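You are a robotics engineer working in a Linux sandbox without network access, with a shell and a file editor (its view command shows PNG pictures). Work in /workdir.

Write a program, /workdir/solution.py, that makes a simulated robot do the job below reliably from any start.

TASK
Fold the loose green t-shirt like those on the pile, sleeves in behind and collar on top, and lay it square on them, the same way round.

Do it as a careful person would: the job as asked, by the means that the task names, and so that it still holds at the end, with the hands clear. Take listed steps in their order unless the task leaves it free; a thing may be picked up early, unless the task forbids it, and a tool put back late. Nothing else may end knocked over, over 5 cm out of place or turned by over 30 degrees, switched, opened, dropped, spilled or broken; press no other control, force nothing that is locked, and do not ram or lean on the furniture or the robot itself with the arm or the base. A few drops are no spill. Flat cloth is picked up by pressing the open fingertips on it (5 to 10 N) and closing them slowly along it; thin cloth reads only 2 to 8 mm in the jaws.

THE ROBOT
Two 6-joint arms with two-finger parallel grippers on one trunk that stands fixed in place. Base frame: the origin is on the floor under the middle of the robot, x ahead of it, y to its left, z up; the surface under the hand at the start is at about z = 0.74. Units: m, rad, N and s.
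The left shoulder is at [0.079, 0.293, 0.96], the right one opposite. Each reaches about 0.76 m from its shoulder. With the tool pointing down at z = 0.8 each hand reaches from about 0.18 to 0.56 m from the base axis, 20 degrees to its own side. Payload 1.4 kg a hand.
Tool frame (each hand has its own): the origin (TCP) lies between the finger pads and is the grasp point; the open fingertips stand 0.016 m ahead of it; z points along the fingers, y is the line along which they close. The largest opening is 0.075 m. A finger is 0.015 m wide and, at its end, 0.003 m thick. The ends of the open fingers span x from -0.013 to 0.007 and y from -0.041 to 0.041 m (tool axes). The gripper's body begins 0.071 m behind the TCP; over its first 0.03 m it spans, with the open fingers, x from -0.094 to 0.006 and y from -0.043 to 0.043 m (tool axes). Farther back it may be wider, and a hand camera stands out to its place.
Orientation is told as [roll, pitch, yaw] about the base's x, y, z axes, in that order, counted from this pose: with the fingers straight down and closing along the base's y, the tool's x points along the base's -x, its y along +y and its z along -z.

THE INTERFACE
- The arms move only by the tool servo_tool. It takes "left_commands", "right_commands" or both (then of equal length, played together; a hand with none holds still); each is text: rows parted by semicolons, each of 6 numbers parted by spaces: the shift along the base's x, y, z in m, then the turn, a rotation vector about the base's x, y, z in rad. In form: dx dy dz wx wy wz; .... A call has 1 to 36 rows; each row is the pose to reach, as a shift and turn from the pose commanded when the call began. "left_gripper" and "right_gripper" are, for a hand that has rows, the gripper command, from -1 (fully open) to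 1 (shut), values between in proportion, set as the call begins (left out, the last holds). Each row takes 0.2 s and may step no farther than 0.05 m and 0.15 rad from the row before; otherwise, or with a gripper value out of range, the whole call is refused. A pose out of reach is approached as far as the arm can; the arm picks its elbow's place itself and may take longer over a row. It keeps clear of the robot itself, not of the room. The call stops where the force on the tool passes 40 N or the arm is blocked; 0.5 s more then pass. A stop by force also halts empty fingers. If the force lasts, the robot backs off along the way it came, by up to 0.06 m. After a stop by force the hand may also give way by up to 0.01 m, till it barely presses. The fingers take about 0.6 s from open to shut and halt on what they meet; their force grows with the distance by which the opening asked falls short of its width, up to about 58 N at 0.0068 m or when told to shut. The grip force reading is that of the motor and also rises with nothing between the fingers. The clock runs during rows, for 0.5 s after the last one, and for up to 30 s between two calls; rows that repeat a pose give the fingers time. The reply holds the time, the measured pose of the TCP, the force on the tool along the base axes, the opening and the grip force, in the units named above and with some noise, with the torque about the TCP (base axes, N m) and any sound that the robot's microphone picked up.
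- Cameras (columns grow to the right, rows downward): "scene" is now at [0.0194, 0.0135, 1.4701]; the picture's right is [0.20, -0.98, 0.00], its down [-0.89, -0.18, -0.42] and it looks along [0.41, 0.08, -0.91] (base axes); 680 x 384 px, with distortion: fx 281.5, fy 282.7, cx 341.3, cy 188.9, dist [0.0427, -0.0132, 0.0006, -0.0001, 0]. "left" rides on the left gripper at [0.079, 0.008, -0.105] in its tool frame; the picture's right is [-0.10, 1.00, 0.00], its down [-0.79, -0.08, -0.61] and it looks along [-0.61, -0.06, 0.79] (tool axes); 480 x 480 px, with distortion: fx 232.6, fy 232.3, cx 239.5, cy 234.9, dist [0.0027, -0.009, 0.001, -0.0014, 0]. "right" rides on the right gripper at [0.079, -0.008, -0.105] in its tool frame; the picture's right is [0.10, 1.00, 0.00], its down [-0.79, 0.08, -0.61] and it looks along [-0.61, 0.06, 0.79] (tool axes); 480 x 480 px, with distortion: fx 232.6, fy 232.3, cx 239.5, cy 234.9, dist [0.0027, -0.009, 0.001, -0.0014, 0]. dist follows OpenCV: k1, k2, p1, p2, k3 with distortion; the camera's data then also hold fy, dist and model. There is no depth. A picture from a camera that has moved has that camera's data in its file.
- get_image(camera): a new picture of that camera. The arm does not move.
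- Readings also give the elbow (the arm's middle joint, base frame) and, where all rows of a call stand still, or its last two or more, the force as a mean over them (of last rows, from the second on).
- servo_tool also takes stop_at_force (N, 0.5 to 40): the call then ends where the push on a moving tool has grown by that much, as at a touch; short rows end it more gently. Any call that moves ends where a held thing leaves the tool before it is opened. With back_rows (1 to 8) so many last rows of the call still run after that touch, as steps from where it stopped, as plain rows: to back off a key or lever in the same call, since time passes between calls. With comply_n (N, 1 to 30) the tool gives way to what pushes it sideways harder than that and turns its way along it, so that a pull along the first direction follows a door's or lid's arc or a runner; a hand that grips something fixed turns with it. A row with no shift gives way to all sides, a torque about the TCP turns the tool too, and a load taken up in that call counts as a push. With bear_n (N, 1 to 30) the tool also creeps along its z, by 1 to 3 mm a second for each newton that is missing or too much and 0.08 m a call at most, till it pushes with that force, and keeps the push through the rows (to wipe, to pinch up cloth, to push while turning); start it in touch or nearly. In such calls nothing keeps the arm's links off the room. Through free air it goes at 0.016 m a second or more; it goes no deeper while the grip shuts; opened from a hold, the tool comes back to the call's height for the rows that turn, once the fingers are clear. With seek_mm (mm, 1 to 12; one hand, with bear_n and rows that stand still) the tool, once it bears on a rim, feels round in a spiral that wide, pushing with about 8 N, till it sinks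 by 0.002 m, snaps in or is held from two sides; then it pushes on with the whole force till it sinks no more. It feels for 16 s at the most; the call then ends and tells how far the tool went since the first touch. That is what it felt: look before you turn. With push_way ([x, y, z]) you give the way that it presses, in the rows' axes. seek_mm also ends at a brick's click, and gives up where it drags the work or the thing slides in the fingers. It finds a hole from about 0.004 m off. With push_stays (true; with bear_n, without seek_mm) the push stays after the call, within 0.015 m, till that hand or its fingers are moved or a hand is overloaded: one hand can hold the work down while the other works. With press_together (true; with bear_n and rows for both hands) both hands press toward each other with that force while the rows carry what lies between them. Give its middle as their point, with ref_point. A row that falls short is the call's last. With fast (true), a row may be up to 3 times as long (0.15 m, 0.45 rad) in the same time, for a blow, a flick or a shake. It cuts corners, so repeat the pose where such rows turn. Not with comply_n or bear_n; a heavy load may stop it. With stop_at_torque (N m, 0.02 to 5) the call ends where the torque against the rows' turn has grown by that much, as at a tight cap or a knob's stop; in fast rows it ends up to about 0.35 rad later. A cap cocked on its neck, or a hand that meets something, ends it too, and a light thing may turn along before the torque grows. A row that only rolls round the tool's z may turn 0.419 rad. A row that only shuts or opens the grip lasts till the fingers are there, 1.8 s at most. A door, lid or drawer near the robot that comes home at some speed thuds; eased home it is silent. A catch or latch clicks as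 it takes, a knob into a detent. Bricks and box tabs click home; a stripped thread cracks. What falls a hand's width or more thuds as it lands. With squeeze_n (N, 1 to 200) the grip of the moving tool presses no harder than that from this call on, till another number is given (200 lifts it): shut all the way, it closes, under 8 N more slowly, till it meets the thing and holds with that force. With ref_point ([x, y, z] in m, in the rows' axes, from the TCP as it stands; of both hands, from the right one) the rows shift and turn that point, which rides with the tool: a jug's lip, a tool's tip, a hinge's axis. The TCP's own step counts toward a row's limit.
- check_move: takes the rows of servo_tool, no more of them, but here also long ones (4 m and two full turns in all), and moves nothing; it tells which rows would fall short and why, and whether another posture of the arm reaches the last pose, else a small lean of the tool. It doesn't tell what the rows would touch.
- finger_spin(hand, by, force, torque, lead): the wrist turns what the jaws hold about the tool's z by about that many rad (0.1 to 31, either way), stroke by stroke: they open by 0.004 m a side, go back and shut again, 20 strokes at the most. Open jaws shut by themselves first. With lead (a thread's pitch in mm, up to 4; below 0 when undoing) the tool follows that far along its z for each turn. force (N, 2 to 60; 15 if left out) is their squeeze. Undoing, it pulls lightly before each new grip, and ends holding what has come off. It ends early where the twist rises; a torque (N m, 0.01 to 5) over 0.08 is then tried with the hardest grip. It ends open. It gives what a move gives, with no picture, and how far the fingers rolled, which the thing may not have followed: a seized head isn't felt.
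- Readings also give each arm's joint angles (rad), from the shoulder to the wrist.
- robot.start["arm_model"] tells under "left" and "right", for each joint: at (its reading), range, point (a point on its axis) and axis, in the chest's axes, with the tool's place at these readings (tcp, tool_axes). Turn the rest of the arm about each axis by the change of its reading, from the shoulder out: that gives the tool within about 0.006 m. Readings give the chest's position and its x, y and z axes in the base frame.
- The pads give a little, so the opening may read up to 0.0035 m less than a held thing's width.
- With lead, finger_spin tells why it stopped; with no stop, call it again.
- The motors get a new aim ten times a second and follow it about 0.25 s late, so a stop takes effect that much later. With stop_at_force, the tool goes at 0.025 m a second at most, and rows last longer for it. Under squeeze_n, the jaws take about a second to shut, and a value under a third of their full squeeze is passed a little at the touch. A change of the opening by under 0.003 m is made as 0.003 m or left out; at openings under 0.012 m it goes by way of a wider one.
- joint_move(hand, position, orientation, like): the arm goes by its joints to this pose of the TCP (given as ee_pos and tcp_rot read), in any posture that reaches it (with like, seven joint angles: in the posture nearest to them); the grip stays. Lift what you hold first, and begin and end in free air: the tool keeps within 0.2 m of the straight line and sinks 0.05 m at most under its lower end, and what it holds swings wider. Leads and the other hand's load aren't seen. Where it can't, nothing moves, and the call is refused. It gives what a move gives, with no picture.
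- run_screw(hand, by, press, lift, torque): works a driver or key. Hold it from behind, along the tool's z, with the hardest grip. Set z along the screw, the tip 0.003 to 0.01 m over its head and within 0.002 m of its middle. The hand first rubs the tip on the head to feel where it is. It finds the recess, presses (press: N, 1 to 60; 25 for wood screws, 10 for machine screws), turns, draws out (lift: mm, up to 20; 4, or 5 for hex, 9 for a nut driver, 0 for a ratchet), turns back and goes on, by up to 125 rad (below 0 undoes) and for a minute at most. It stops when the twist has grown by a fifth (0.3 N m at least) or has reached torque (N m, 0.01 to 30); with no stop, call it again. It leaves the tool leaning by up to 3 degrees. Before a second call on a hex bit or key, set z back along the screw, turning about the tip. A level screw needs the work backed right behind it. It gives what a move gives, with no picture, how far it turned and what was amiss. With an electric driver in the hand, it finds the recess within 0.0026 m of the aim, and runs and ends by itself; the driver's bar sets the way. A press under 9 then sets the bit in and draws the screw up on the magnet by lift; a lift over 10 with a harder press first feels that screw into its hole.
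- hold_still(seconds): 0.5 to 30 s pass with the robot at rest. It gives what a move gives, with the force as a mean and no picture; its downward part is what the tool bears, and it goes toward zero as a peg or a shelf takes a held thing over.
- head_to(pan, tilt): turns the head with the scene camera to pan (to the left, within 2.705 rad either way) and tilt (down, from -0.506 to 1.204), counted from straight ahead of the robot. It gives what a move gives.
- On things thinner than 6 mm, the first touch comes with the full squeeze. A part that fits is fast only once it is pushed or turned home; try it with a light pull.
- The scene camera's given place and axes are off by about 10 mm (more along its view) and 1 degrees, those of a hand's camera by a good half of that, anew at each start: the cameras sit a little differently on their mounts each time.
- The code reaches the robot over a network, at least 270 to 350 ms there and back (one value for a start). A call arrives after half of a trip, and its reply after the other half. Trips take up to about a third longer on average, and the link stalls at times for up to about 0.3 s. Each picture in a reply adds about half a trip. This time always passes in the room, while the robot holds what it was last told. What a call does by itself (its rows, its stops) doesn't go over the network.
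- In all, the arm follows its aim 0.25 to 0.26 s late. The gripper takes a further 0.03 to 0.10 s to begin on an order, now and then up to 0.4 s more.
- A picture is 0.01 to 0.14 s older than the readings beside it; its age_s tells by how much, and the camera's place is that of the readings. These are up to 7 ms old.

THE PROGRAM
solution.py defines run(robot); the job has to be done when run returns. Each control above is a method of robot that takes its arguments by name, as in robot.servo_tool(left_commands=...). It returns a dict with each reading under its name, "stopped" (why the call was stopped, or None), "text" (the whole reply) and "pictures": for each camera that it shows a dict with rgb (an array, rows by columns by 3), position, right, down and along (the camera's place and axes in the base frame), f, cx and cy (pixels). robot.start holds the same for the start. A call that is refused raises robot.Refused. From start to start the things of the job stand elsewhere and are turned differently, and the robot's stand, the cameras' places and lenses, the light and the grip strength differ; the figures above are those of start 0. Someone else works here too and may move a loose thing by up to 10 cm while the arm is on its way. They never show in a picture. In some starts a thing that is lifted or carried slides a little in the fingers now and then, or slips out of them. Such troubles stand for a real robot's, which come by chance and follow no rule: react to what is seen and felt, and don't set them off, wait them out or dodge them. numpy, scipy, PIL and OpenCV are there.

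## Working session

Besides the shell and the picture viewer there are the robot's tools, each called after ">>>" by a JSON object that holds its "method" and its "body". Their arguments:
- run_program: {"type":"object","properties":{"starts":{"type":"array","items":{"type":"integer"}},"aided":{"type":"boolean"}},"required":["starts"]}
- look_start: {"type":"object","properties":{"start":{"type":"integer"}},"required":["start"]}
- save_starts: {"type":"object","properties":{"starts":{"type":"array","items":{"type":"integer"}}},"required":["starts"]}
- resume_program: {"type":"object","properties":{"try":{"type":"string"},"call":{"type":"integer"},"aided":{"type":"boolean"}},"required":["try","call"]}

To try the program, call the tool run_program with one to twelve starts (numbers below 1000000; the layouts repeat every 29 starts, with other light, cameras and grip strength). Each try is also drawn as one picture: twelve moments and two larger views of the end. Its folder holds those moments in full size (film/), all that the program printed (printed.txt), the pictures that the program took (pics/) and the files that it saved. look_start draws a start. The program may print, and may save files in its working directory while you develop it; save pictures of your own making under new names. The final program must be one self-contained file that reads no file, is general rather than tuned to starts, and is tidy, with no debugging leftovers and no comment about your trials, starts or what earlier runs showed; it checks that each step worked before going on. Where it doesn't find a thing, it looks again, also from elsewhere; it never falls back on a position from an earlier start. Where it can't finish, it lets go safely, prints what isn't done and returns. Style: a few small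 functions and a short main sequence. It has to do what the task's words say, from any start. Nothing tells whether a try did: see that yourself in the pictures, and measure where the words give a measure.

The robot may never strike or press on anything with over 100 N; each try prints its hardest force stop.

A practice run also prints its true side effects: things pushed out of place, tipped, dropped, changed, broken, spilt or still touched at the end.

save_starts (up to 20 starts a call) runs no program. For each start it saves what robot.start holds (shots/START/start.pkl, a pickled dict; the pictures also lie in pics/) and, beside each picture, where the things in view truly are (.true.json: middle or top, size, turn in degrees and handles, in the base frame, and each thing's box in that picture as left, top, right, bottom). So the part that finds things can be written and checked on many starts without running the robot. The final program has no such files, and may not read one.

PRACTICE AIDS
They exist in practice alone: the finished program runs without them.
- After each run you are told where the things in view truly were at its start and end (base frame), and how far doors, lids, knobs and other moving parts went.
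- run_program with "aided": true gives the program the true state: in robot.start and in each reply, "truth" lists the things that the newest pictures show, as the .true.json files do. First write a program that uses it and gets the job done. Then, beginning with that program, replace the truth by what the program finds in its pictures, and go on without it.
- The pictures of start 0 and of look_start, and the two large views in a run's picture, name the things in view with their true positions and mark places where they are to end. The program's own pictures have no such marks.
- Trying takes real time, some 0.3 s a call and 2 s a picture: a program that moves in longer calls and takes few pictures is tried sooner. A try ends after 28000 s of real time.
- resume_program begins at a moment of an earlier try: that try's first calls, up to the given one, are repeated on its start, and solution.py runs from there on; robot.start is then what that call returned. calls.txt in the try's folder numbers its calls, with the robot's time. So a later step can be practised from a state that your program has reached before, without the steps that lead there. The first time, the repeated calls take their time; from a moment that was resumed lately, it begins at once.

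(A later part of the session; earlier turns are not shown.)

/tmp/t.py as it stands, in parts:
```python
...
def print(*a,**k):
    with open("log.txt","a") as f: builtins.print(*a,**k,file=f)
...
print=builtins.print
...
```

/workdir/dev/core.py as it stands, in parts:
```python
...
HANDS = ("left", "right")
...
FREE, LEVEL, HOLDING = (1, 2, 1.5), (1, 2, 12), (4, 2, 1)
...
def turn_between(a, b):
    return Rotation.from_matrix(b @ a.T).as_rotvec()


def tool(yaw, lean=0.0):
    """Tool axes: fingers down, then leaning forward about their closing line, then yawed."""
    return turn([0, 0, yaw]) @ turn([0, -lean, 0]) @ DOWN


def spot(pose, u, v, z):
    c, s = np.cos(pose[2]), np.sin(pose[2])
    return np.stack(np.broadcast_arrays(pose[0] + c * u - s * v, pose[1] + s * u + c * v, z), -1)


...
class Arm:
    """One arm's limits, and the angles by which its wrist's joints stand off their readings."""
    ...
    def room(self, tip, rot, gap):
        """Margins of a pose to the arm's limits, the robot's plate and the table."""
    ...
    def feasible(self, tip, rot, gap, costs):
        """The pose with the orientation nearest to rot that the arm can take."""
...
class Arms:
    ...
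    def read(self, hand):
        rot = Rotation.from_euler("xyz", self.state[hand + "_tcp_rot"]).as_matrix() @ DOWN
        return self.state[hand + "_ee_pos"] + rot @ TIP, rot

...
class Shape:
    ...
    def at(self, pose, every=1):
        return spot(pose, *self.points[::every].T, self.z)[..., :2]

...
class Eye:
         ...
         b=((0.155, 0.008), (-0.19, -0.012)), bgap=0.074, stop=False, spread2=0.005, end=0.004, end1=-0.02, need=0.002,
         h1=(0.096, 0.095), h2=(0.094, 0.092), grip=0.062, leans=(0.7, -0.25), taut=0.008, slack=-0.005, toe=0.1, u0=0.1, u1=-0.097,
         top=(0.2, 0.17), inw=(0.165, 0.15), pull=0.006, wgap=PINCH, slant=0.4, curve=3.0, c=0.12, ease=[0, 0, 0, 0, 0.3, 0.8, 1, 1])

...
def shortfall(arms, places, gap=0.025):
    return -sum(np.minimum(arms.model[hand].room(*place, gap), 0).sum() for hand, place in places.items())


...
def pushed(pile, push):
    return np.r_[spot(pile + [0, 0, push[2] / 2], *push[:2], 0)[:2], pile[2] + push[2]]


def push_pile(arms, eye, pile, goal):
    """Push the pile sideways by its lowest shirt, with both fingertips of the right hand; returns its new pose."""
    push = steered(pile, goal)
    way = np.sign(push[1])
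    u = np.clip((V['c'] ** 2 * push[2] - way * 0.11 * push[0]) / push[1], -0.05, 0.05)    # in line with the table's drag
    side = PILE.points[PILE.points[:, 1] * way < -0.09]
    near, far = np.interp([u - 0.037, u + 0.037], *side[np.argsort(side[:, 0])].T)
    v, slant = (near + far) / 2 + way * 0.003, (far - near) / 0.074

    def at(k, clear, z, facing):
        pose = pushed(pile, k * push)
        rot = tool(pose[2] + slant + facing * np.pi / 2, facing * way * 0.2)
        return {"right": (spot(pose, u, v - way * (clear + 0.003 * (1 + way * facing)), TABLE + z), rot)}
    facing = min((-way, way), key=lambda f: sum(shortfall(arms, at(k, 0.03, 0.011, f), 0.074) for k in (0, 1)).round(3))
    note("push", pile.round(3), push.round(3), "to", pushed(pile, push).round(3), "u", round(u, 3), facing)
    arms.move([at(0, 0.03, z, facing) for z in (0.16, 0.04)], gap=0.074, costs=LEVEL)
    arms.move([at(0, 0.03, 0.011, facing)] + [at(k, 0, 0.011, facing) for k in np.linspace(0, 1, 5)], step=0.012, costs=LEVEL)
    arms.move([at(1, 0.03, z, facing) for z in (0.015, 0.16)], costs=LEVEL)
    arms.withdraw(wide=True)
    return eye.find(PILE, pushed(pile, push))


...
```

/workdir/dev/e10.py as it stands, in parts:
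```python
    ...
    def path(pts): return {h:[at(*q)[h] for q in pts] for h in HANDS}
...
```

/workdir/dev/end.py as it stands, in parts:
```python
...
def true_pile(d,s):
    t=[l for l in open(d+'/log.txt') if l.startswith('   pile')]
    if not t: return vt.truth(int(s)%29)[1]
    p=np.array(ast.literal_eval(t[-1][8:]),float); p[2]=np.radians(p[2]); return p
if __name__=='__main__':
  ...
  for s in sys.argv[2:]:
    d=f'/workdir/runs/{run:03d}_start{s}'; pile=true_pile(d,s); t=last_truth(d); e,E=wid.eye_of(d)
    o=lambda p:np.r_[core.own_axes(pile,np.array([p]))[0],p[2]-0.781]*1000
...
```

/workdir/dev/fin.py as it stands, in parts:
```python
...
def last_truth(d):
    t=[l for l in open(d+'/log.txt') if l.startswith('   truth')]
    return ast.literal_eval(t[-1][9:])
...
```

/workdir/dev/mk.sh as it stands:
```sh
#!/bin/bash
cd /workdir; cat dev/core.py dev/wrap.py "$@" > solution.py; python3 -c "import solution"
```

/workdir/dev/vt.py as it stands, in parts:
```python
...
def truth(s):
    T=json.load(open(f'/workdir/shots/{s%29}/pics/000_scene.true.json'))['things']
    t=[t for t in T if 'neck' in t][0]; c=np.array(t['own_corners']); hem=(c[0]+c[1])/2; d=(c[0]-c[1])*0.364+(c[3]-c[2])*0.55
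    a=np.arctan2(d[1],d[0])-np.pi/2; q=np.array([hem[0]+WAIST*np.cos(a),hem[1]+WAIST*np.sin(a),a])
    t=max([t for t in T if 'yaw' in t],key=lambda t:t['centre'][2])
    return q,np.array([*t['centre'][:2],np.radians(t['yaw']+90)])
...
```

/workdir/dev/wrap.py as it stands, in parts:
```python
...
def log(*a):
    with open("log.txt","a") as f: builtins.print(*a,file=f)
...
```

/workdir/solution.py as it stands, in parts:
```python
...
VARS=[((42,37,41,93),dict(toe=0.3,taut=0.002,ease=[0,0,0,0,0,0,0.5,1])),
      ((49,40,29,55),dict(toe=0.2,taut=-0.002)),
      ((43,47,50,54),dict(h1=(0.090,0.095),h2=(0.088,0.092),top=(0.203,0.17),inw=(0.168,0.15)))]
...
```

```bash
cd /workdir; diff <(sed -n '/^def push_pile/,/^def strain/p' runs/033_start43/solution.py) <(sed -n '/^def push_pile/,/^def strain/p' dev/core.py); grep -h "note push" runs/033_*/log.txt runs/037_*/log.txt | cut -c1-150; grep -E "note (left|right)" runs/037_start43/log.txt; diff runs/033_start43/solution.py dev/core_033.py | head -40
```

```text
   note push [ 0.276 -0.41   0.097] [0.025 0.064 0.   ] to [ 0.296 -0.344  0.097] u -0.044 -1.0
   note push [ 0.296 -0.347  0.112] [-0.006 -0.062 -0.015] to [ 0.296 -0.41   0.097] u 0.014 1.0
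   note push [ 0.399 -0.41   0.518] [ 0.021  0.067 -0.2  ] to [ 0.392 -0.341  0.318] u -0.05 -1.0
   note push [ 0.391 -0.35   0.344] [-0.018 -0.058  0.175] to [ 0.399 -0.41   0.518] u -0.009 1.0
   note push [ 0.329 -0.375  0.6  ] [ 0.047  0.118 -0.355] to [ 0.323 -0.248  0.245] u -0.05 -1.0
   note push [ 0.31  -0.261  0.219] [-0.028 -0.113  0.338] to [ 0.326 -0.376  0.557] u -0.016 -1.0
   note push [ 0.293 -0.45  -0.016] [0.028 0.071 0.   ] to [ 0.322 -0.38  -0.016] u -0.044 -1.0
   note push [ 0.304 -0.384 -0.039] [-0.005 -0.067  0.023] to [ 0.297 -0.45  -0.016] u 0.004 1.0
   note push [ 0.359 -0.545 -0.194] [-0.033  0.187  0.044] to [ 0.359 -0.355 -0.15 ] u 0.022 -1.0
   note push [ 0.357 -0.359 -0.111] [ 0.03  -0.183 -0.083] to [ 0.359 -0.545 -0.194] u -0.011 1.0
   note push [ 0.295 -0.428  0.386] [ 0.031  0.077 -0.23 ] to [ 0.304 -0.346  0.156] u -0.05 -1.0
   note push [ 0.298 -0.353  0.137] [-0.009 -0.075  0.225] to [ 0.308 -0.428  0.362] u -0.031 -1.0
   note push [ 0.471 -0.343 -0.07 ] [-0.019  0.046  0.   ] to [ 0.456 -0.296 -0.07 ] u 0.044 -1.0
   note push [ 0.461 -0.299 -0.066] [ 0.013 -0.043 -0.004] to [ 0.471 -0.343 -0.07 ] u -0.031 1.0
   note push [ 0.316 -0.401 -0.088] [0.019 0.052 0.   ] to [ 0.34  -0.351 -0.088] u -0.041 -1.0
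   note push [ 0.336 -0.355 -0.076] [-0.016 -0.047 -0.011] to [ 0.316 -0.401 -0.088] u 0.04 1.0
   note push [ 0.312 -0.362  0.323] [ 0.017  0.043 -0.129] to [ 0.318 -0.316  0.193] u -0.05 -1.0
   note push [ 0.311 -0.32   0.182] [-0.01  -0.041  0.123] to [ 0.312 -0.362  0.305] u -0.017 -1.0
   note push [ 0.365 -0.397  0.522] [ 0.015  0.048 -0.143] to [ 0.358 -0.347  0.379] u -0.05 -1.0
   note push [ 0.356 -0.357  0.403] [-0.01  -0.039  0.117] to [ 0.365 -0.397  0.52 ] u -0.016 1.0
   note push [ 0.276 -0.41   0.096] [0.025 0.064 0.   ] to [ 0.295 -0.344  0.096] u -0.044 -1.0
   note push [ 0.296 -0.346  0.107] [-0.006 -0.063 -0.011] to [ 0.296 -0.41   0.096] u 0.013 1.0
   note push [ 0.399 -0.411  0.518] [ 0.021  0.067 -0.2  ] to [ 0.392 -0.341  0.318] u -0.05 -1.0
   note push [ 0.384 -0.351  0.33 ] [-0.01  -0.061  0.182] to [ 0.399 -0.411  0.512] u -0.025 1.0
   note push [ 0.329 -0.375  0.604] [ 0.04   0.099 -0.298] to [ 0.321 -0.269  0.306] u -0.05 -1.0
   note push [ 0.311 -0.282  0.286] [-0.024 -0.092  0.276] to [ 0.327 -0.376  0.562] u -0.014 -1.0
   note push [ 0.293 -0.45  -0.017] [0.028 0.071 0.   ] to [ 0.322 -0.38  -0.017] u -0.044 -1.0
   note push [ 0.304 -0.384 -0.039] [-0.005 -0.066  0.022] to [ 0.297 -0.45  -0.017] u 0.004 1.0
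   note push [ 0.359 -0.545 -0.194] [-0.032  0.187  0.044] to [ 0.359 -0.355 -0.15 ] u 0.022 1.0
   note push [ 0.363 -0.358 -0.148] [ 0.028 -0.185 -0.045] to [ 0.359 -0.545 -0.194] u -0.013 1.0
   note push [ 0.295 -0.428  0.384] [ 0.031  0.077 -0.23 ] to [ 0.304 -0.346  0.154] u -0.05 -1.0
   note push [ 0.301 -0.352  0.145] [-0.012 -0.075  0.224] to [ 0.308 -0.428  0.37 ] u -0.026 -1.0
   note push [ 0.47  -0.343 -0.076] [-0.018  0.046  0.   ] to [ 0.456 -0.296 -0.076] u 0.044 -1.0
   note push [ 0.461 -0.3   -0.067] [ 0.012 -0.043 -0.009] to [ 0.47  -0.343 -0.076] u -0.029 1.0
   note push [ 0.313 -0.362  0.324] [ 0.017  0.043 -0.129] to [ 0.318 -0.316  0.194] u -0.05 -1.0
   note push [ 0.313 -0.32   0.197] [-0.012 -0.041  0.122] to [ 0.313 -0.362  0.32 ] u -0.012 -1.0
   note push [ 0.365 -0.397  0.522] [ 0.015  0.048 -0.143] to [ 0.358 -0.347  0.379] u -0.05 -1.0
   note push [ 0.358 -0.357  0.399] [-0.011 -0.039  0.116] to [ 0.365 -0.397  0.515] u -0.012 1.0
   note left [-0.8  0.1 -1.1]
   note right [-0.9 -1.3  1. ]
   note left [-1.2  1.2 -1. ]
   note right [-1.1 -0.1  0.5]
   note left [ 0.1  0.7 -1.6]
   note right [-1.6  0.6  2.1]
665,716d664
< 
< # ================= dev wrapper
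< import builtins, traceback, time
< def log(*a):
<     with open("log.txt","a") as f: builtins.print(*a,file=f)
< IDS={(0.3486, 0.1844, 0.9528): 0, (0.3435, 0.2609, 0.9836): 1, (0.326, 0.2796, 0.9526): 2, (0.3074, 0.2465, 0.9525): 3, (0.3115, 0.1188, 0.9528): 4, (0.3294, 0.2203, 1.0072): 5, (0.3039, 0.1378, 1.0176): 6, (0.3533, 0.1776, 0.9526): 7, (0.3831, 0.2195, 0.9524): 8, (0.2953, 0.1531, 1.0129): 9, (0.3478, 0.1896, 0.9524): 10, (0.2831, 0.1764, 1.0275): 11, (0.342, 0.2852, 0.9819): 12, (0.2704, 0.0393, 0.9528): 13, (0.3264, 0.0708, 0.953): 14, (0.3485, 0.1852, 0.9526): 15, (0.3411, 0.1979, 0.9526): 16, (0.3576, 0.1674, 0.9527): 17, (0.3085, 0.1278, 0.9526): 18, (0.3151, 0.1133, 0.9524): 19, (0.317, 0.2345, 0.9887): 20, (0.3482, 0.2869, 0.9863): 21, (0.2961, 0.1538, 1.0042): 22, (0.3122, 0.1148, 0.9938): 23, (0.2838, 0.1757, 1.0113): 24, (0.2947, 0.1568, 0.9745): 25, (0.299, 0.148, 0.9758): 26, (0.3518, 0.1753, 0.9528): 27, (0.3545, 0.1768, 0.9525): 28}
< MORE={(276.9, 232.6): 64, (235.1, 232.6): 35, (291.9, 232.6): 77, (233.3, 232.6): 48}
< def which(robot): return MORE.get(tuple(round(robot.start.get("pictures",{}).get(c,{"f":0})["f"],1) for c in ("scene","left")),IDS.get(tuple(robot.start["left_ee_pos"]),-1))
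< def where(): return "/".join(f.name for f in traceback.extract_stack()[:-2] if f.name not in ("play","move","fold_and_stack","run","<module>","main","core_run","look","<listcomp>") and f.filename==where.__code__.co_filename)
< class Proxy:
<     def __init__(s,r): s.r=r; s.start=r.start; s.Refused=r.Refused; s.n=0; s.st=dict(r.start)
<     def __getattr__(s,name):
<         def call(**k):
<             s.n+=1
<             try: rep=getattr(s.r,name)(**k)
<             except s.r.Refused as e: log(s.n,name,"REFUSED",e); raise
<             line=f"{s.n} {name[:5]}{'' if k.get('camera','scene')=='scene' else 'H'} {where()} t={rep.get('time_s')} {rep.get('stopped') or ''}"
<             for h in HANDS:
<                 if h+"_commands" in k:
<                     rows=k[h+"_commands"].split(";"); last=np.array(rows[-1].split(),float)
<                     R=lambda st:Rotation.from_euler("xyz",st[h+"_tcp_rot"]).as_matrix()@DOWN
<                     e=np.array(rep[h+"_ee_pos"])-s.st[h+"_ee_pos"]-last[:3]; w=turn_between(turn(last[3:])@R(s.st),R(rep))
<                     line+=f" | {h[0]} n{len(rows)} {(rep[h+'_ee_pos']+R(rep)@TIP).round(3)} e{(e*1000).round().astype(int)} w{np.degrees(w).round().astype(int)} F{rep[h+'_force']} gap {rep[h+'_finger_gap']}"
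<             s.st.update(rep); log(line)
<             for l in rep["text"].split("\n"):
<                 if name=="servo_tool" and not l.startswith(("time_s","left_","right_","chest","head pan","left joints","right joints")): log("      >>",l)
<             if name=="get_image":
<                 for t in rep.get("truth",[]):
<                     if "yaw" in t and t["centre"][2]>0.76: log("   pile",[*t["centre"][:2],t["yaw"]+90])
<                     if "neck" in t:
<                         if t.get("own_corners")!=getattr(s,"lt",None) or 1: log("   truth",{k:v for k,v in t.items() if k not in("name","corners","box")})
<             return rep
<         return call
< _fit=Shape.fit
< def fit(self,*a,**k):
<     pose,seen=_fit(self,*a,**k)
<     log("   fit",[n for n,v in globals().items() if v is self],pose[:2].round(4),np.degrees(pose[2]).round(1),"seen",round(float(seen),2)); return pose,seen
< Shape.fit=fit
< def note(*a): log('   note',*a)
```

```bash
cd /workdir; cat dev/ks2.py; python3 - <<'E'
import sys; sys.path.insert(0,'/workdir/dev')
from core import *
import core
class A: model={h:Arm(h) for h in HANDS}
P=[([0.359,-0.545,-0.194],[-0.032,0.187,0.044],0.022),([0.311,-0.282,0.286],[-0.024,-0.092,0.276],-0.014),([0.301,-0.352,0.145],[-0.012,-0.075,0.224],-0.026),([0.313,-0.32,0.197],[-0.012,-0.041,0.122],-0.012),([0.384,-0.351,0.33],[-0.01,-0.061,0.182],-0.025),([0.296,-0.346,0.107],[-0.006,-0.063,-0.011],0.013),([ 0.31,-0.261,0.219],[-0.028,-0.113,0.338],-0.016)]
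for pile,push,u in P:
    pile,push=np.array(pile),np.array(push); way=np.sign(push[1]); out=''
    for facing,lean in ((-way,-0.2),(-way,-0.05),(way,0.2),(way,0.55)):
        s=[]
        for k in (0,1):
            pose=pushed(pile,k*push); pl=(spot(pose,u,-way*(0.11+0.03),0.751),tool(pose[2]+facing*np.pi/2,lean))
            r=A.model['right'].room(*pl,0.074); f=A.model['right'].feasible(*pl,0.074,LEVEL)
            s.append('%.3f@%d w%s'%(-np.minimum(r,0).sum(),r.argmin(),np.degrees(turn_between(pl[1],f[1])).round().astype(int)))
        out+=f'\n    f{facing:+.0f} lean {lean} {s}'
    print(pile,way,out)
E
```

```text
"""dry run of solution.py (with variants)"""
import sys; sys.path.insert(0,'/workdir/dev'); sys.path.insert(0,'/workdir')
import solution as S, ks, numpy as np, time
from multiprocessing import Pool
S.log=lambda *a:None
def one(n):
    t=time.time()
    if hasattr(S,'variant'): S.variant(n)
    r=ks.R(n); r.get_image=lambda **k:{'pictures':{'left':0,'right':0}}
    S.wrist_offsets=lambda h,*a:r.model[h].offsets
    S.fold_and_stack(S.Arms(r),ks.E(n)); msg=[]
    for i,(st,rec,k) in enumerate(r.calls):
        for h,out in rec.items():
            m=np.array([o[2] for o in out]); m[:,0]=0; j=np.unravel_index(m.argmin(),m.shape)
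            if m.min()<-0.004: msg.append(f"{i}:{[x for x in st if x in vars(S) and x not in ('fold_and_stack','play','move')][-1:]}{h[0]} c{j[1]} {m.min()*1000:.0f}")
    return f"{n} t {r.t:.0f} calls {len(r.calls)} cpu {time.time()-t:.1f} {msg}"
with Pool(4) as p:
    for l in p.imap(one,list(map(int,sys.argv[1:])) or range(29)): print(l)
[ 0.359 -0.545 -0.194] 1.0 
    f-1 lean -0.2 ['0.036@1 w[-11   2  -1]', '-0.000@0 w[0 0 0]']
    f-1 lean -0.05 ['0.001@0 w[-3  1  0]', '-0.000@0 w[0 0 0]']
    f+1 lean 0.2 ['0.033@3 w[-15   3 -13]', '0.002@3 w[-1  0 -1]']
    f+1 lean 0.55 ['0.116@3 w[-25   5 -17]', '0.024@3 w[-13   2  -5]']
[ 0.311 -0.282  0.286] -1.0 
    f+1 lean -0.2 ['0.004@6 w[ 2  1 -2]', '0.042@6 w[ 31  20 -10]']
    f+1 lean -0.05 ['0.001@6 w[ 1  0 -1]', '0.036@6 w[ 24  16 -11]']
    f-1 lean 0.2 ['-0.000@3 w[0 0 0]', '0.002@9 w[1 1 0]']
    f-1 lean 0.55 ['0.023@3 w[11  3  3]', '0.029@9 w[14  9 -2]']
[ 0.301 -0.352  0.145] -1.0 
    f+1 lean -0.2 ['-0.000@6 w[0 0 0]', '0.043@6 w[ 18   8 -17]']
    f+1 lean -0.05 ['-0.000@6 w[0 0 0]', '0.035@6 w[ 21   9 -14]']
    f-1 lean 0.2 ['-0.000@5 w[0 0 0]', '0.008@5 w[11  5  2]']
    f-1 lean 0.55 ['0.017@3 w[8 1 2]', '0.018@5 w[29 12  1]']
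[ 0.313 -0.32   0.197] -1.0 
    f+1 lean -0.2 ['-0.000@6 w[0 0 0]', '0.009@6 w[ 4  1 -4]']
    f+1 lean -0.05 ['-0.000@6 w[0 0 0]', '0.005@6 w[ 3  1 -3]']
    f-1 lean 0.2 ['-0.000@3 w[0 0 0]', '-0.000@5 w[0 0 0]']
    f-1 lean 0.55 ['0.018@3 w[8 2 2]', '-0.000@5 w[0 0 0]']
[ 0.384 -0.351  0.33 ] -1.0 
    f+1 lean -0.2 ['-0.000@12 w[0 0 0]', '-0.000@3 w[0 0 0]']
    f+1 lean -0.05 ['-0.000@0 w[0 0 0]', '-0.000@3 w[0 0 0]']
    f-1 lean 0.2 ['-0.000@0 w[0 0 0]', '-0.000@0 w[0 0 0]']
    f-1 lean 0.55 ['-0.000@14 w[0 0 0]', '-0.000@14 w[0 0 0]']
[ 0.296 -0.346  0.107] -1.0 
    f+1 lean -0.2 ['-0.000@0 w[0 0 0]', '-0.000@12 w[0 0 0]']
    f+1 lean -0.05 ['-0.000@0 w[0 0 0]', '-0.000@0 w[0 0 0]']
    f-1 lean 0.2 ['-0.000@3 w[0 0 0]', '-0.000@0 w[0 0 0]']
    f-1 lean 0.55 ['0.015@3 w[7 1 2]', '-0.000@3 w[0 0 0]']
[ 0.31  -0.261  0.219] -1.0 
    f+1 lean -0.2 ['-0.000@6 w[0 0 0]', '0.043@6 w[ 31  20 -11]']
    f+1 lean -0.05 ['-0.000@6 w[0 0 0]', '0.037@6 w[ 24  16 -11]']
    f-1 lean 0.2 ['0.007@3 w[3 1 1]', '0.003@9 w[ 2  1 -1]']
    f-1 lean 0.55 ['0.033@3 w[17  4  6]', '0.031@9 w[16 10 -2]']
```

```bash
cd /workdir; cat runs/037_start43/printed.txt | head; ls runs/037_start43/film; ls runs/037_start43/pics | tail -8; tail -5 runs/037_start43/calls.txt | cut -c1-200; cat dev/fin.py | head -40; cat dev/ks.py
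```

```text
00_0s.png
01_8s.png
02_19s.png
03_35s.png
04_50s.png
05_76s.png
06_92s.png
07_119s.png
08_144s.png
09_152s.png
10_181s.png
11_201s.png
078_scene.json
078_scene.png
085_scene.json
085_scene.png
090_scene.json
090_scene.png
096_scene.json
096_scene.png
75 186.9 s servo_tool
76 192.6 s servo_tool
77 194.8 s servo_tool
78 199.9 s servo_tool
79 200.2 s get_image
"""fin.py run starts... : the end state in the pile's axes: head view, top view with the pile's outline (red), side view"""
import sys,glob,re,ast; sys.path.insert(0,'/workdir/dev')
from rect import *
import core,vt
def pileview(f,pile,z,res=0.001,half=0.17):
    p=loadpic(f); n=int(2*half/res); g=half-(np.arange(n)+.5)*res; U,V=np.meshgrid(g,g,indexing='ij')
    P=core.spot(pile,U,V,z).reshape(-1,3); A=np.array([p['right'],p['down'],p['along']]); C=(P-p['position'])@A.T; C[:,2]=np.maximum(C[:,2],1e-3)
    K=np.array([[p['f'],0,p['cx']],[0,p['fy'],p['cy']],[0,0,1]]); px=cv2.projectPoints(C,np.zeros(3),np.zeros(3),K,np.array(p['dist'],float))[0].reshape(n,n,2).astype(np.float32)
    return cv2.remap(p['rgb'],px[...,0],px[...,1],cv2.INTER_CUBIC)
G=lambda im:(255*(im/255.)**0.65).astype(np.uint8)
def mask(im):
    r=cv2.GaussianBlur(im.astype(np.float32),(0,0),1); L=r.sum(2); r=r/np.median(r[L>np.percentile(L,85)],0)+0.02
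    m=((r[...,0]<0.85*r[...,1])&(r[...,2]<0.97*r[...,1])).astype(np.uint8); m=cv2.morphologyEx(m,cv2.MORPH_OPEN,np.ones((5,5),np.uint8))
    return max(cv2.findContours(m,cv2.RETR_EXTERNAL,cv2.CHAIN_APPROX_NONE)[0],key=cv2.contourArea)
def last_truth(d):
    t=[l for l in open(d+'/log.txt') if l.startswith('   truth')]
    return ast.literal_eval(t[-1][9:])
if __name__=='__main__':
  run=int(sys.argv[1]); tiles=[]
  for s in sys.argv[2:]:
    d=f'/workdir/runs/{run:03d}_start{s}'; q,pile=vt.truth(int(s)); t=last_truth(d)
    o=lambda p:np.r_[core.own_axes(pile,np.array([p]))[0],p[2]-0.781]*1000
    f=lambda p:'(%4.0f %4.0f %3.0f)'%tuple(o(p))
    print(f'{s:>3} c',f(t['centre']),'top',round((t['top_z']-.781)*1000),'neck',f(t['neck']),'hem',f(t['own_corners'][0]),f(t['own_corners'][1]),'slv',f(t['own_corners'][3]),f(t['own_corners'][2]),t['lies_open'])
    H=[h for h in sorted(glob.glob(d+'/pics/*_right.png')) if not h.endswith('000_right.png')]; S=sorted(glob.glob(d+'/pics/*_scene.png'))[-1]
    ims=[G(pileview(S,pile,0.79,0.34/320))]
    if len(H)>=3:
        c=mask(pileview(H[0],pile,0.768,0.34/320,0.25)); x,y,w,h=cv2.boundingRect(c); mid=np.array([x+w/2,y+h/2])
        sh=(235-mid)*0.34/320; pl=np.r_[core.spot(pile,sh[1],sh[0],0)[:2],pile[2]]
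        c=mask(pileview(H[0],pl,0.768,0.34/320)); a=G(pileview(H[-2],pl,0.79,0.34/320)); cv2.polylines(a,[c],True,(255,0,0),1)
        ims+=[a,cv2.resize(G(loadpic(H[-1])['rgb'][:400,40:440]),(320,320),interpolation=cv2.INTER_AREA)]
    else: ims+=[ims[0]*0]*2
    ims=[cv2.resize(i,(320,320)) for i in ims]
    cv2.putText(ims[0],s,(5,315),0,0.6,(255,0,0),2); tiles.append(np.hstack(ims))
  if len(tiles)%2: tiles.append(tiles[0]*0)
  cv2.imwrite('/workdir/dev/m.png',np.vstack([np.hstack(tiles[i:i+2]) for i in range(0,len(tiles),2)])[:,:,::-1])
"""kinematic dry run of core for all layouts"""
import sys,pickle; sys.path.insert(0,'/workdir/dev')
import core
from core import *
import vt, time
import os
from hc6 import rp
if not os.path.exists('/workdir/dev/off.pkl'):
    O=[]
    for n in range(29):
        st=pickle.load(open(f'/workdir/shots/{n}/start.pkl','rb')); O.append([wrist_offsets(h,rp(st[h+'_ee_pos'],st[h+'_tcp_rot']),st['pictures'][h],*vt.truth(n)) for h in HANDS])
    pickle.dump(O,open('/workdir/dev/off.pkl','wb'))
OFF=pickle.load(open('/workdir/dev/off.pkl','rb'))
class R:
    class Refused(Exception): pass
    def __init__(s,n):
        s.start={k:v for k,v in pickle.load(open(f'/workdir/shots/{n}/start.pkl','rb')).items() if k!='pictures'}
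        s.model={h:Arm(h,OFF[n][i]) for i,h in enumerate(HANDS)}; s.st=dict(s.start); s.t=0; s.calls=[]; s.gap={h:0.075 for h in HANDS}
    def servo_tool(s,**k):
        rec={}
        for h in HANDS:
            if h+'_commands' not in k: continue
            rows=np.array([[float(x) for x in r.split()] for r in k[h+'_commands'].split(';')])
            assert len(rows)<=36
            p0=np.array(s.st[h+'_ee_pos']); R0=Rotation.from_euler('xyz',s.st[h+'_tcp_rot']).as_matrix()@DOWN
            if h+'_gripper' in k: s.gap[h]=max((1-k[h+'_gripper'])*0.03825-0.002,0)
            pp,RR=p0,R0; out=[]
            for r in rows:
                p=p0+r[:3]; Rn=turn(r[3:])@R0
                assert np.linalg.norm(p-pp)<=0.05,(h,p,pp); assert np.linalg.norm(turn_between(RR,Rn))<=0.15
                pp,RR=p,Rn; out.append((p+Rn@TIP,Rn,s.model[h].room(*s.model[h].actual(p+Rn@TIP,Rn),s.gap[h])))
            s.st[h+'_ee_pos']=pp; s.st[h+'_tcp_rot']=Rotation.from_matrix(RR@DOWN.T).as_euler('xyz')
            s.st[h+'_force']=[0,0,9]; s.st[h+'_finger_gap']=0.007; rec[h]=out
        s.t+=0.2*len(rows)+0.9
        s.calls.append(([f.name for f in __import__('traceback').extract_stack()[3:-1]],rec,k))
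        return {**s.st,'stopped':None}
    def hold_still(s,**k): return {**s.st,'stopped':None}
class E:
    def __init__(s,n): s.n=n
    def survey(s): return vt.truth(s.n)
    def find(s,shape,guess,**k): return np.array(guess)
    def moved(s,*a): return False
    def look(s,*a): pass
    robot=type('H',(),{'head_to':lambda *a,**k:0})
def dry(n):
    r=R(n); fold_and_stack(Arms(r),E(n)); return r
if __name__=='__main__':
  for n in map(int,sys.argv[1:]) if sys.argv[1:] else range(29):
    t=time.time(); r=dry(n); msg=[]
    for i,(st,rec,k) in enumerate(r.calls):
        for h,out in rec.items():
            m=np.array([o[2] for o in out]); j=np.unravel_index(m.argmin(),m.shape)
            m[:,0]=0; j=np.unravel_index(m.argmin(),m.shape)
            if m.min()<-0.004: msg.append(f"{i}:{'/'.join(x for x in st if x not in('play','move','fold_and_stack','dry'))}:{h[0]} c{j[1]} {m.min()*1000:.0f}")
    print(n,'t',round(r.t),'calls',len(r.calls),'cpu',round(time.time()-t,1),msg)
```

```bash
cd /workdir; python3 - <<'E'
s=open('dev/core.py').read()
s=s.replace("key=lambda f: sum(shortfall(arms, at(k, 0.03, 0.011, f), 0.074) for k in (0, 1)).round(3))","key=lambda f: 0.008 * f * way + sum(shortfall(arms, at(k, 0.03, 0.011, f), 0.074) for k in (0, 1)))")
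s=s.replace("ease=[0, 0, 0, 0, 0.3, 0.8, 1, 1]","ease=[0, 0, 0, 0, 0, 0.1, 0.7, 1]").replace("toe=0.1,","toe=0.2,")
open('dev/core.py','w').write(s)
E
cat > dev/var.py <<'E'
def inspect(*a): pass
E
dev/mk.sh dev/var.py; python3 dev/ks2.py 2>&1 | tail -29
```

```text
0 t 153 calls 47 cpu 7.8 []
1 t 123 calls 39 cpu 4.4 []
2 t 124 calls 39 cpu 3.7 []
3 t 124 calls 39 cpu 4.6 []
4 t 154 calls 47 cpu 8.7 []
5 t 126 calls 39 cpu 4.3 []
6 t 152 calls 47 cpu 8.2 []
7 t 123 calls 39 cpu 3.5 []
8 t 153 calls 47 cpu 5.6 []
9 t 125 calls 39 cpu 4.1 []
10 t 123 calls 39 cpu 4.8 []
11 t 150 calls 47 cpu 6.5 []
12 t 124 calls 39 cpu 3.9 []
13 t 153 calls 47 cpu 6.5 []
14 t 156 calls 47 cpu 10.5 []
15 t 125 calls 39 cpu 2.9 []
16 t 152 calls 47 cpu 8.2 []
17 t 123 calls 39 cpu 3.6 []
18 t 148 calls 47 cpu 7.1 []
19 t 156 calls 47 cpu 7.2 []
20 t 153 calls 47 cpu 5.1 []
21 t 123 calls 39 cpu 3.8 []
22 t 124 calls 39 cpu 3.9 []
23 t 160 calls 47 cpu 6.6 []
24 t 123 calls 39 cpu 3.2 []
25 t 124 calls 39 cpu 3.8 []
26 t 152 calls 47 cpu 4.7 []
27 t 124 calls 39 cpu 3.2 []
28 t 154 calls 47 cpu 3.0 []
```

>>> {"method": "run_program", "body": {"starts": [117,118,119,123,126,133,138,140,130,127,129,124]}}

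```text
start 117: the program ran to its end; ended at 174 s after 67 calls; force stops 0; side effects: none; picture: runs/038_start117/film.png
truly, at the start (base frame, m): green t-shirt middle [0.553, 0.142, 0.742], its own corners (two of the hem, then the upper outer ends) [[0.28, 0.304, 0.742], [0.308, -0.06, 0.743], [0.7, -0.122, 0.743], [0.659, 0.425, 0.743]], the middle of its top edge [0.776, 0.158, 0.742], 100% lying open; folded green t-shirt middle [0.444, -0.317, 0.771], turned -94.0 degrees; folded green t-shirt middle [0.438, -0.311, 0.75], turned -97.0 degrees
truly, at the end (base frame, m): green t-shirt middle [0.437, -0.319, 0.795], its own corners (two of the hem, then the upper outer ends) [[0.542, -0.29, 0.796], [0.543, -0.393, 0.786], [0.493, -0.301, 0.797], [0.489, -0.331, 0.789]], the middle of its top edge [0.554, -0.333, 0.784], 29% lying open; folded green t-shirt middle [0.444, -0.317, 0.771], turned -94.0 degrees; folded green t-shirt middle [0.438, -0.311, 0.75], turned -97.0 degrees

start 118: the program ran to its end; ended at 173 s after 67 calls; force stops 0; side effects: none; picture: runs/038_start118/film.png
truly, at the start (base frame, m): green t-shirt middle [0.479, 0.177, 0.742], its own corners (two of the hem, then the upper outer ends) [[0.191, 0.311, 0.742], [0.255, -0.048, 0.743], [0.652, -0.071, 0.743], [0.556, 0.469, 0.743]], the middle of its top edge [0.699, 0.216, 0.742], 100% lying open; folded green t-shirt middle [0.428, -0.303, 0.771], turned -77.0 degrees; folded green t-shirt middle [0.421, -0.299, 0.75], turned -79.0 degrees
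truly, at the end (base frame, m): green t-shirt middle [0.423, -0.307, 0.799], its own corners (two of the hem, then the upper outer ends) [[0.504, -0.233, 0.789], [0.499, -0.288, 0.805], [0.486, -0.266, 0.811], [0.458, -0.297, 0.794]], the middle of its top edge [0.538, -0.274, 0.783], 27% lying open; folded green t-shirt middle [0.428, -0.303, 0.771], turned -77.0 degrees; folded green t-shirt middle [0.421, -0.299, 0.75], turned -79.0 degrees

start 119: the program ran to its end; ended at 163 s after 67 calls; force stops 0; side effects: none; picture: runs/038_start119/film.png
truly, at the start (base frame, m): green t-shirt middle [0.448, 0.156, 0.742], its own corners (two of the hem, then the upper outer ends) [[0.181, 0.327, 0.742], [0.197, -0.037, 0.743], [0.587, -0.112, 0.743], [0.563, 0.436, 0.743]], the middle of its top edge [0.672, 0.166, 0.742], 100% lying open; folded green t-shirt middle [0.418, -0.345, 0.771], turned -89.0 degrees; folded green t-shirt middle [0.412, -0.339, 0.75], turned -91.0 degrees
truly, at the end (base frame, m): green t-shirt middle [0.41, -0.334, 0.794], its own corners (two of the hem, then the upper outer ends) [[0.516, -0.239, 0.788], [0.507, -0.37, 0.79], [0.473, -0.335, 0.788], [0.483, -0.307, 0.793]], the middle of its top edge [0.524, -0.317, 0.783], 30% lying open; folded green t-shirt middle [0.418, -0.345, 0.771], turned -89.0 degrees; folded green t-shirt middle [0.412, -0.339, 0.75], turned -91.0 degrees

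start 123: the program ran to its end; ended at 158 s after 67 calls; force stops 0; side effects: none; picture: runs/038_start123/film.png
truly, at the start (base frame, m): green t-shirt middle [0.555, 0.085, 0.742], its own corners (two of the hem, then the upper outer ends) [[0.284, 0.251, 0.742], [0.307, -0.113, 0.743], [0.699, -0.181, 0.743], [0.664, 0.367, 0.743]], the middle of its top edge [0.779, 0.099, 0.742], 100% lying open; folded green t-shirt middle [0.423, -0.335, 0.771], turned -77.0 degrees; folded green t-shirt middle [0.416, -0.331, 0.75], turned -80.0 degrees
truly, at the end (base frame, m): green t-shirt middle [0.423, -0.34, 0.798], its own corners (two of the hem, then the upper outer ends) [[0.511, -0.305, 0.792], [0.519, -0.341, 0.793], [0.48, -0.298, 0.807], [0.462, -0.333, 0.786]], the middle of its top edge [0.545, -0.319, 0.779], 27% lying open; folded green t-shirt middle [0.423, -0.335, 0.771], turned -77.0 degrees; folded green t-shirt middle [0.416, -0.331, 0.75], turned -80.0 degrees

start 126: the program ran to its end; ended at 163 s after 68 calls; force stops 0; side effects: none; picture: runs/038_start126/film.png
truly, at the start (base frame, m): green t-shirt middle [0.493, 0.094, 0.742], its own corners (two of the hem, then the upper outer ends) [[0.205, 0.229, 0.742], [0.269, -0.131, 0.743], [0.666, -0.154, 0.743], [0.57, 0.387, 0.743]], the middle of its top edge [0.713, 0.134, 0.742], 100% lying open; folded green t-shirt middle [0.402, -0.302, 0.771], turned -84.0 degrees; folded green t-shirt middle [0.396, -0.297, 0.75], turned -87.0 degrees
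truly, at the end (base frame, m): green t-shirt middle [0.397, -0.298, 0.798], its own corners (two of the hem, then the upper outer ends) [[0.496, -0.233, 0.792], [0.488, -0.334, 0.79], [0.449, -0.274, 0.813], [0.461, -0.288, 0.792]], the middle of its top edge [0.517, -0.28, 0.782], 28% lying open; folded green t-shirt middle [0.402, -0.302, 0.771], turned -84.0 degrees; folded green t-shirt middle [0.396, -0.297, 0.75], turned -87.0 degrees

start 133: the program ran to its end; ended at 162 s after 68 calls; force stops 0; side effects: none; picture: runs/038_start133/film.png
truly, at the start (base frame, m): green t-shirt middle [0.551, 0.081, 0.742], its own corners (two of the hem, then the upper outer ends) [[0.27, 0.229, 0.742], [0.317, -0.133, 0.743], [0.712, -0.175, 0.743], [0.642, 0.369, 0.743]], the middle of its top edge [0.773, 0.109, 0.742], 100% lying open; folded green t-shirt middle [0.4, -0.306, 0.771], turned -97.0 degrees; folded green t-shirt middle [0.395, -0.3, 0.75], turned -100.0 degrees
truly, at the end (base frame, m): green t-shirt middle [0.395, -0.306, 0.797], its own corners (two of the hem, then the upper outer ends) [[0.502, -0.296, 0.788], [0.473, -0.33, 0.799], [0.455, -0.287, 0.805], [0.43, -0.322, 0.789]], the middle of its top edge [0.521, -0.317, 0.779], 27% lying open; folded green t-shirt middle [0.4, -0.306, 0.771], turned -97.0 degrees; folded green t-shirt middle [0.395, -0.3, 0.75], turned -100.0 degrees

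start 138: the program ran to its end; ended at 164 s after 67 calls; force stops 0; side effects: none; picture: runs/038_start138/film.png
truly, at the start (base frame, m): green t-shirt middle [0.446, 0.082, 0.742], its own corners (two of the hem, then the upper outer ends) [[0.205, 0.288, 0.742], [0.17, -0.075, 0.743], [0.546, -0.203, 0.743], [0.599, 0.343, 0.743]], the middle of its top edge [0.669, 0.06, 0.742], 100% lying open; folded green t-shirt middle [0.355, -0.37, 0.771], turned -80.0 degrees; folded green t-shirt middle [0.348, -0.366, 0.75], turned -83.0 degrees
truly, at the end (base frame, m): green t-shirt middle [0.357, -0.377, 0.796], its own corners (two of the hem, then the upper outer ends) [[0.44, -0.298, 0.789], [0.459, -0.442, 0.787], [0.391, -0.356, 0.805], [0.409, -0.346, 0.789]], the middle of its top edge [0.477, -0.384, 0.783], 29% lying open; folded green t-shirt middle [0.355, -0.37, 0.771], turned -80.0 degrees; folded green t-shirt middle [0.348, -0.366, 0.75], turned -83.0 degrees

start 140: the program ran to its end; ended at 165 s after 67 calls; force stops 0; side effects: none; picture: runs/038_start140/film.png
truly, at the start (base frame, m): green t-shirt middle [0.495, 0.101, 0.742], its own corners (two of the hem, then the upper outer ends) [[0.215, 0.25, 0.742], [0.259, -0.112, 0.743], [0.654, -0.156, 0.743], [0.587, 0.389, 0.743]], the middle of its top edge [0.717, 0.128, 0.742], 100% lying open; folded green t-shirt middle [0.411, -0.358, 0.771], turned -91.0 degrees; folded green t-shirt middle [0.405, -0.352, 0.75], turned -94.0 degrees
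truly, at the end (base frame, m): green t-shirt middle [0.406, -0.36, 0.798], its own corners (two of the hem, then the upper outer ends) [[0.511, -0.295, 0.789], [0.494, -0.398, 0.799], [0.469, -0.359, 0.797], [0.466, -0.346, 0.788]], the middle of its top edge [0.526, -0.364, 0.783], 29% lying open; folded green t-shirt middle [0.411, -0.358, 0.771], turned -91.0 degrees; folded green t-shirt middle [0.405, -0.352, 0.75], turned -94.0 degrees

start 130: the program ran to its end; ended at 205 s after 79 calls; force stops 0; side effects: none; picture: runs/038_start130/film.png
truly, at the start (base frame, m): green t-shirt middle [0.47, -0.07, 0.742], its own corners (two of the hem, then the upper outer ends) [[0.201, 0.099, 0.742], [0.22, -0.265, 0.743], [0.61, -0.337, 0.743], [0.583, 0.211, 0.743]], the middle of its top edge [0.694, -0.058, 0.742], 100% lying open; folded green t-shirt middle [0.36, -0.545, 0.771], turned -101.0 degrees; folded green t-shirt middle [0.355, -0.538, 0.75], turned -104.0 degrees
truly, at the end (base frame, m): green t-shirt middle [0.346, -0.549, 0.797], its own corners (two of the hem, then the upper outer ends) [[0.438, -0.514, 0.807], [0.429, -0.616, 0.798], [0.405, -0.574, 0.787], [0.396, -0.555, 0.787]], the middle of its top edge [0.46, -0.565, 0.783], 28% lying open; folded green t-shirt middle [0.347, -0.547, 0.771], turned -101.0 degrees; folded green t-shirt middle [0.341, -0.543, 0.75], turned -103.0 degrees

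start 127: the program ran to its end; ended at 201 s after 80 calls; force stops 0; side effects: none; picture: runs/038_start127/film.png
truly, at the start (base frame, m): green t-shirt middle [0.487, 0.067, 0.742], its own corners (two of the hem, then the upper outer ends) [[0.212, 0.225, 0.742], [0.245, -0.138, 0.743], [0.638, -0.195, 0.742], [0.589, 0.351, 0.743]], the middle of its top edge [0.71, 0.087, 0.742], 100% lying open; folded green t-shirt middle [0.328, -0.374, 0.771], turned -56.0 degrees; folded green t-shirt middle [0.32, -0.373, 0.75], turned -58.0 degrees
truly, at the end (base frame, m): green t-shirt middle [0.325, -0.402, 0.794], its own corners (two of the hem, then the upper outer ends) [[0.389, -0.305, 0.79], [0.437, -0.421, 0.789], [0.368, -0.352, 0.792], [0.387, -0.39, 0.787]], the middle of its top edge [0.434, -0.337, 0.781], 30% lying open; folded green t-shirt middle [0.329, -0.398, 0.771], turned -63.0 degrees; folded green t-shirt middle [0.321, -0.399, 0.75], turned -65.0 degrees

start 129: the program ran to its end; ended at 195 s after 78 calls; force stops 0; side effects: none; picture: runs/038_start129/film.png
truly, at the start (base frame, m): green t-shirt middle [0.475, -0.047, 0.742], its own corners (two of the hem, then the upper outer ends) [[0.182, 0.076, 0.742], [0.26, -0.281, 0.743], [0.657, -0.288, 0.743], [0.54, 0.248, 0.743]], the middle of its top edge [0.694, 0.0, 0.742], 100% lying open; folded green t-shirt middle [0.288, -0.448, 0.771], turned -90.0 degrees; folded green t-shirt middle [0.282, -0.443, 0.75], turned -93.0 degrees
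truly, at the end (base frame, m): green t-shirt middle [0.303, -0.452, 0.797], its own corners (two of the hem, then the upper outer ends) [[0.402, -0.424, 0.787], [0.402, -0.5, 0.79], [0.354, -0.412, 0.803], [0.339, -0.458, 0.8]], the middle of its top edge [0.423, -0.457, 0.783], 27% lying open; folded green t-shirt middle [0.308, -0.453, 0.771], turned -91.0 degrees; folded green t-shirt middle [0.301, -0.449, 0.75], turned -93.0 degrees

start 124: the program ran to its end; ended at 196 s after 77 calls; force stops 0; side effects: none; picture: runs/038_start124/film.png
truly, at the start (base frame, m): green t-shirt middle [0.469, 0.054, 0.742], its own corners (two of the hem, then the upper outer ends) [[0.215, 0.243, 0.742], [0.204, -0.121, 0.743], [0.588, -0.224, 0.743], [0.604, 0.324, 0.743]], the middle of its top edge [0.693, 0.047, 0.742], 100% lying open; folded green t-shirt middle [0.398, -0.412, 0.771], turned -60.0 degrees; folded green t-shirt middle [0.39, -0.41, 0.75], turned -63.0 degrees
truly, at the end (base frame, m): green t-shirt middle [0.417, -0.41, 0.797], its own corners (two of the hem, then the upper outer ends) [[0.492, -0.328, 0.785], [0.499, -0.386, 0.799], [0.476, -0.367, 0.806], [0.468, -0.394, 0.8]], the middle of its top edge [0.517, -0.343, 0.781], 28% lying open; folded green t-shirt middle [0.417, -0.409, 0.771], turned -61.0 degrees; folded green t-shirt middle [0.409, -0.411, 0.75], turned -63.0 degrees
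```

```bash
cd /workdir; cat > dev/piles.txt <<'E'
130 0.347 -0.547 -101
127 0.329 -0.398 -63
129 0.308 -0.453 -91
124 0.417 -0.409 -61
E
python3 - <<'E'
s=open('dev/end.py').read()
s=s.replace("    if not t: return vt.truth(int(s)%29)[1]\n","""    for l in open('/workdir/dev/piles.txt'):
        w=l.split()
        if not t and w[0]==s: return np.array([float(w[1]),float(w[2]),np.radians(float(w[3])+90)])
    if not t: return vt.truth(int(s)%29)[1]
""")
s=s.replace("t=last_truth(d);","t=last_truth(d) if '   truth' in open(d+'/log.txt').read() else None;")
s=s.replace("    print(f'{s:>3} c'","    if not t: print(f'{s:>3} v@-80',w(-80),'@0',w(0),'@75',w(75),'far %3.0f'%uv[:,0].max())\n    else: print(f'{s:>3} c'")
open('dev/end.py','w').write(s)
E
python3 dev/end.py 38 117 118 119 123 126 133 138 140 130 127 129 124
```

```text
117 v@-80  113/ -98 @0  115/-109 @75  116/-119 far 112
118 v@-80  120/-100 @0  121/-102 @75  115/-105 far 114
119 v@-80  115/-101 @0  140/-106 @75  137/-111 far 111
123 v@-80  119/-105 @0  121/-110 @75  115/-103 far 115
126 v@-80  113/ -97 @0  118/ -96 @75  130/-106 far 118
133 v@-80  109/-103 @0  111/-100 @75  106/ -98 far 120
138 v@-80  121/-109 @0  123/-125 @75  119/-125 far 122
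140 v@-80  118/-104 @0  120/-120 @75  123/ -98 far 109
130 v@-80  120/-106 @0  123/-119 @75  119/-122 far 120
127 v@-80  122/-105 @0  124/-111 @75  133/-118 far 123
129 v@-80  120/-100 @0  123/ -97 @75  118/-105 far 116
124 v@-80  122/-107 @0  125/-102 @75  129/-110 far 127
```

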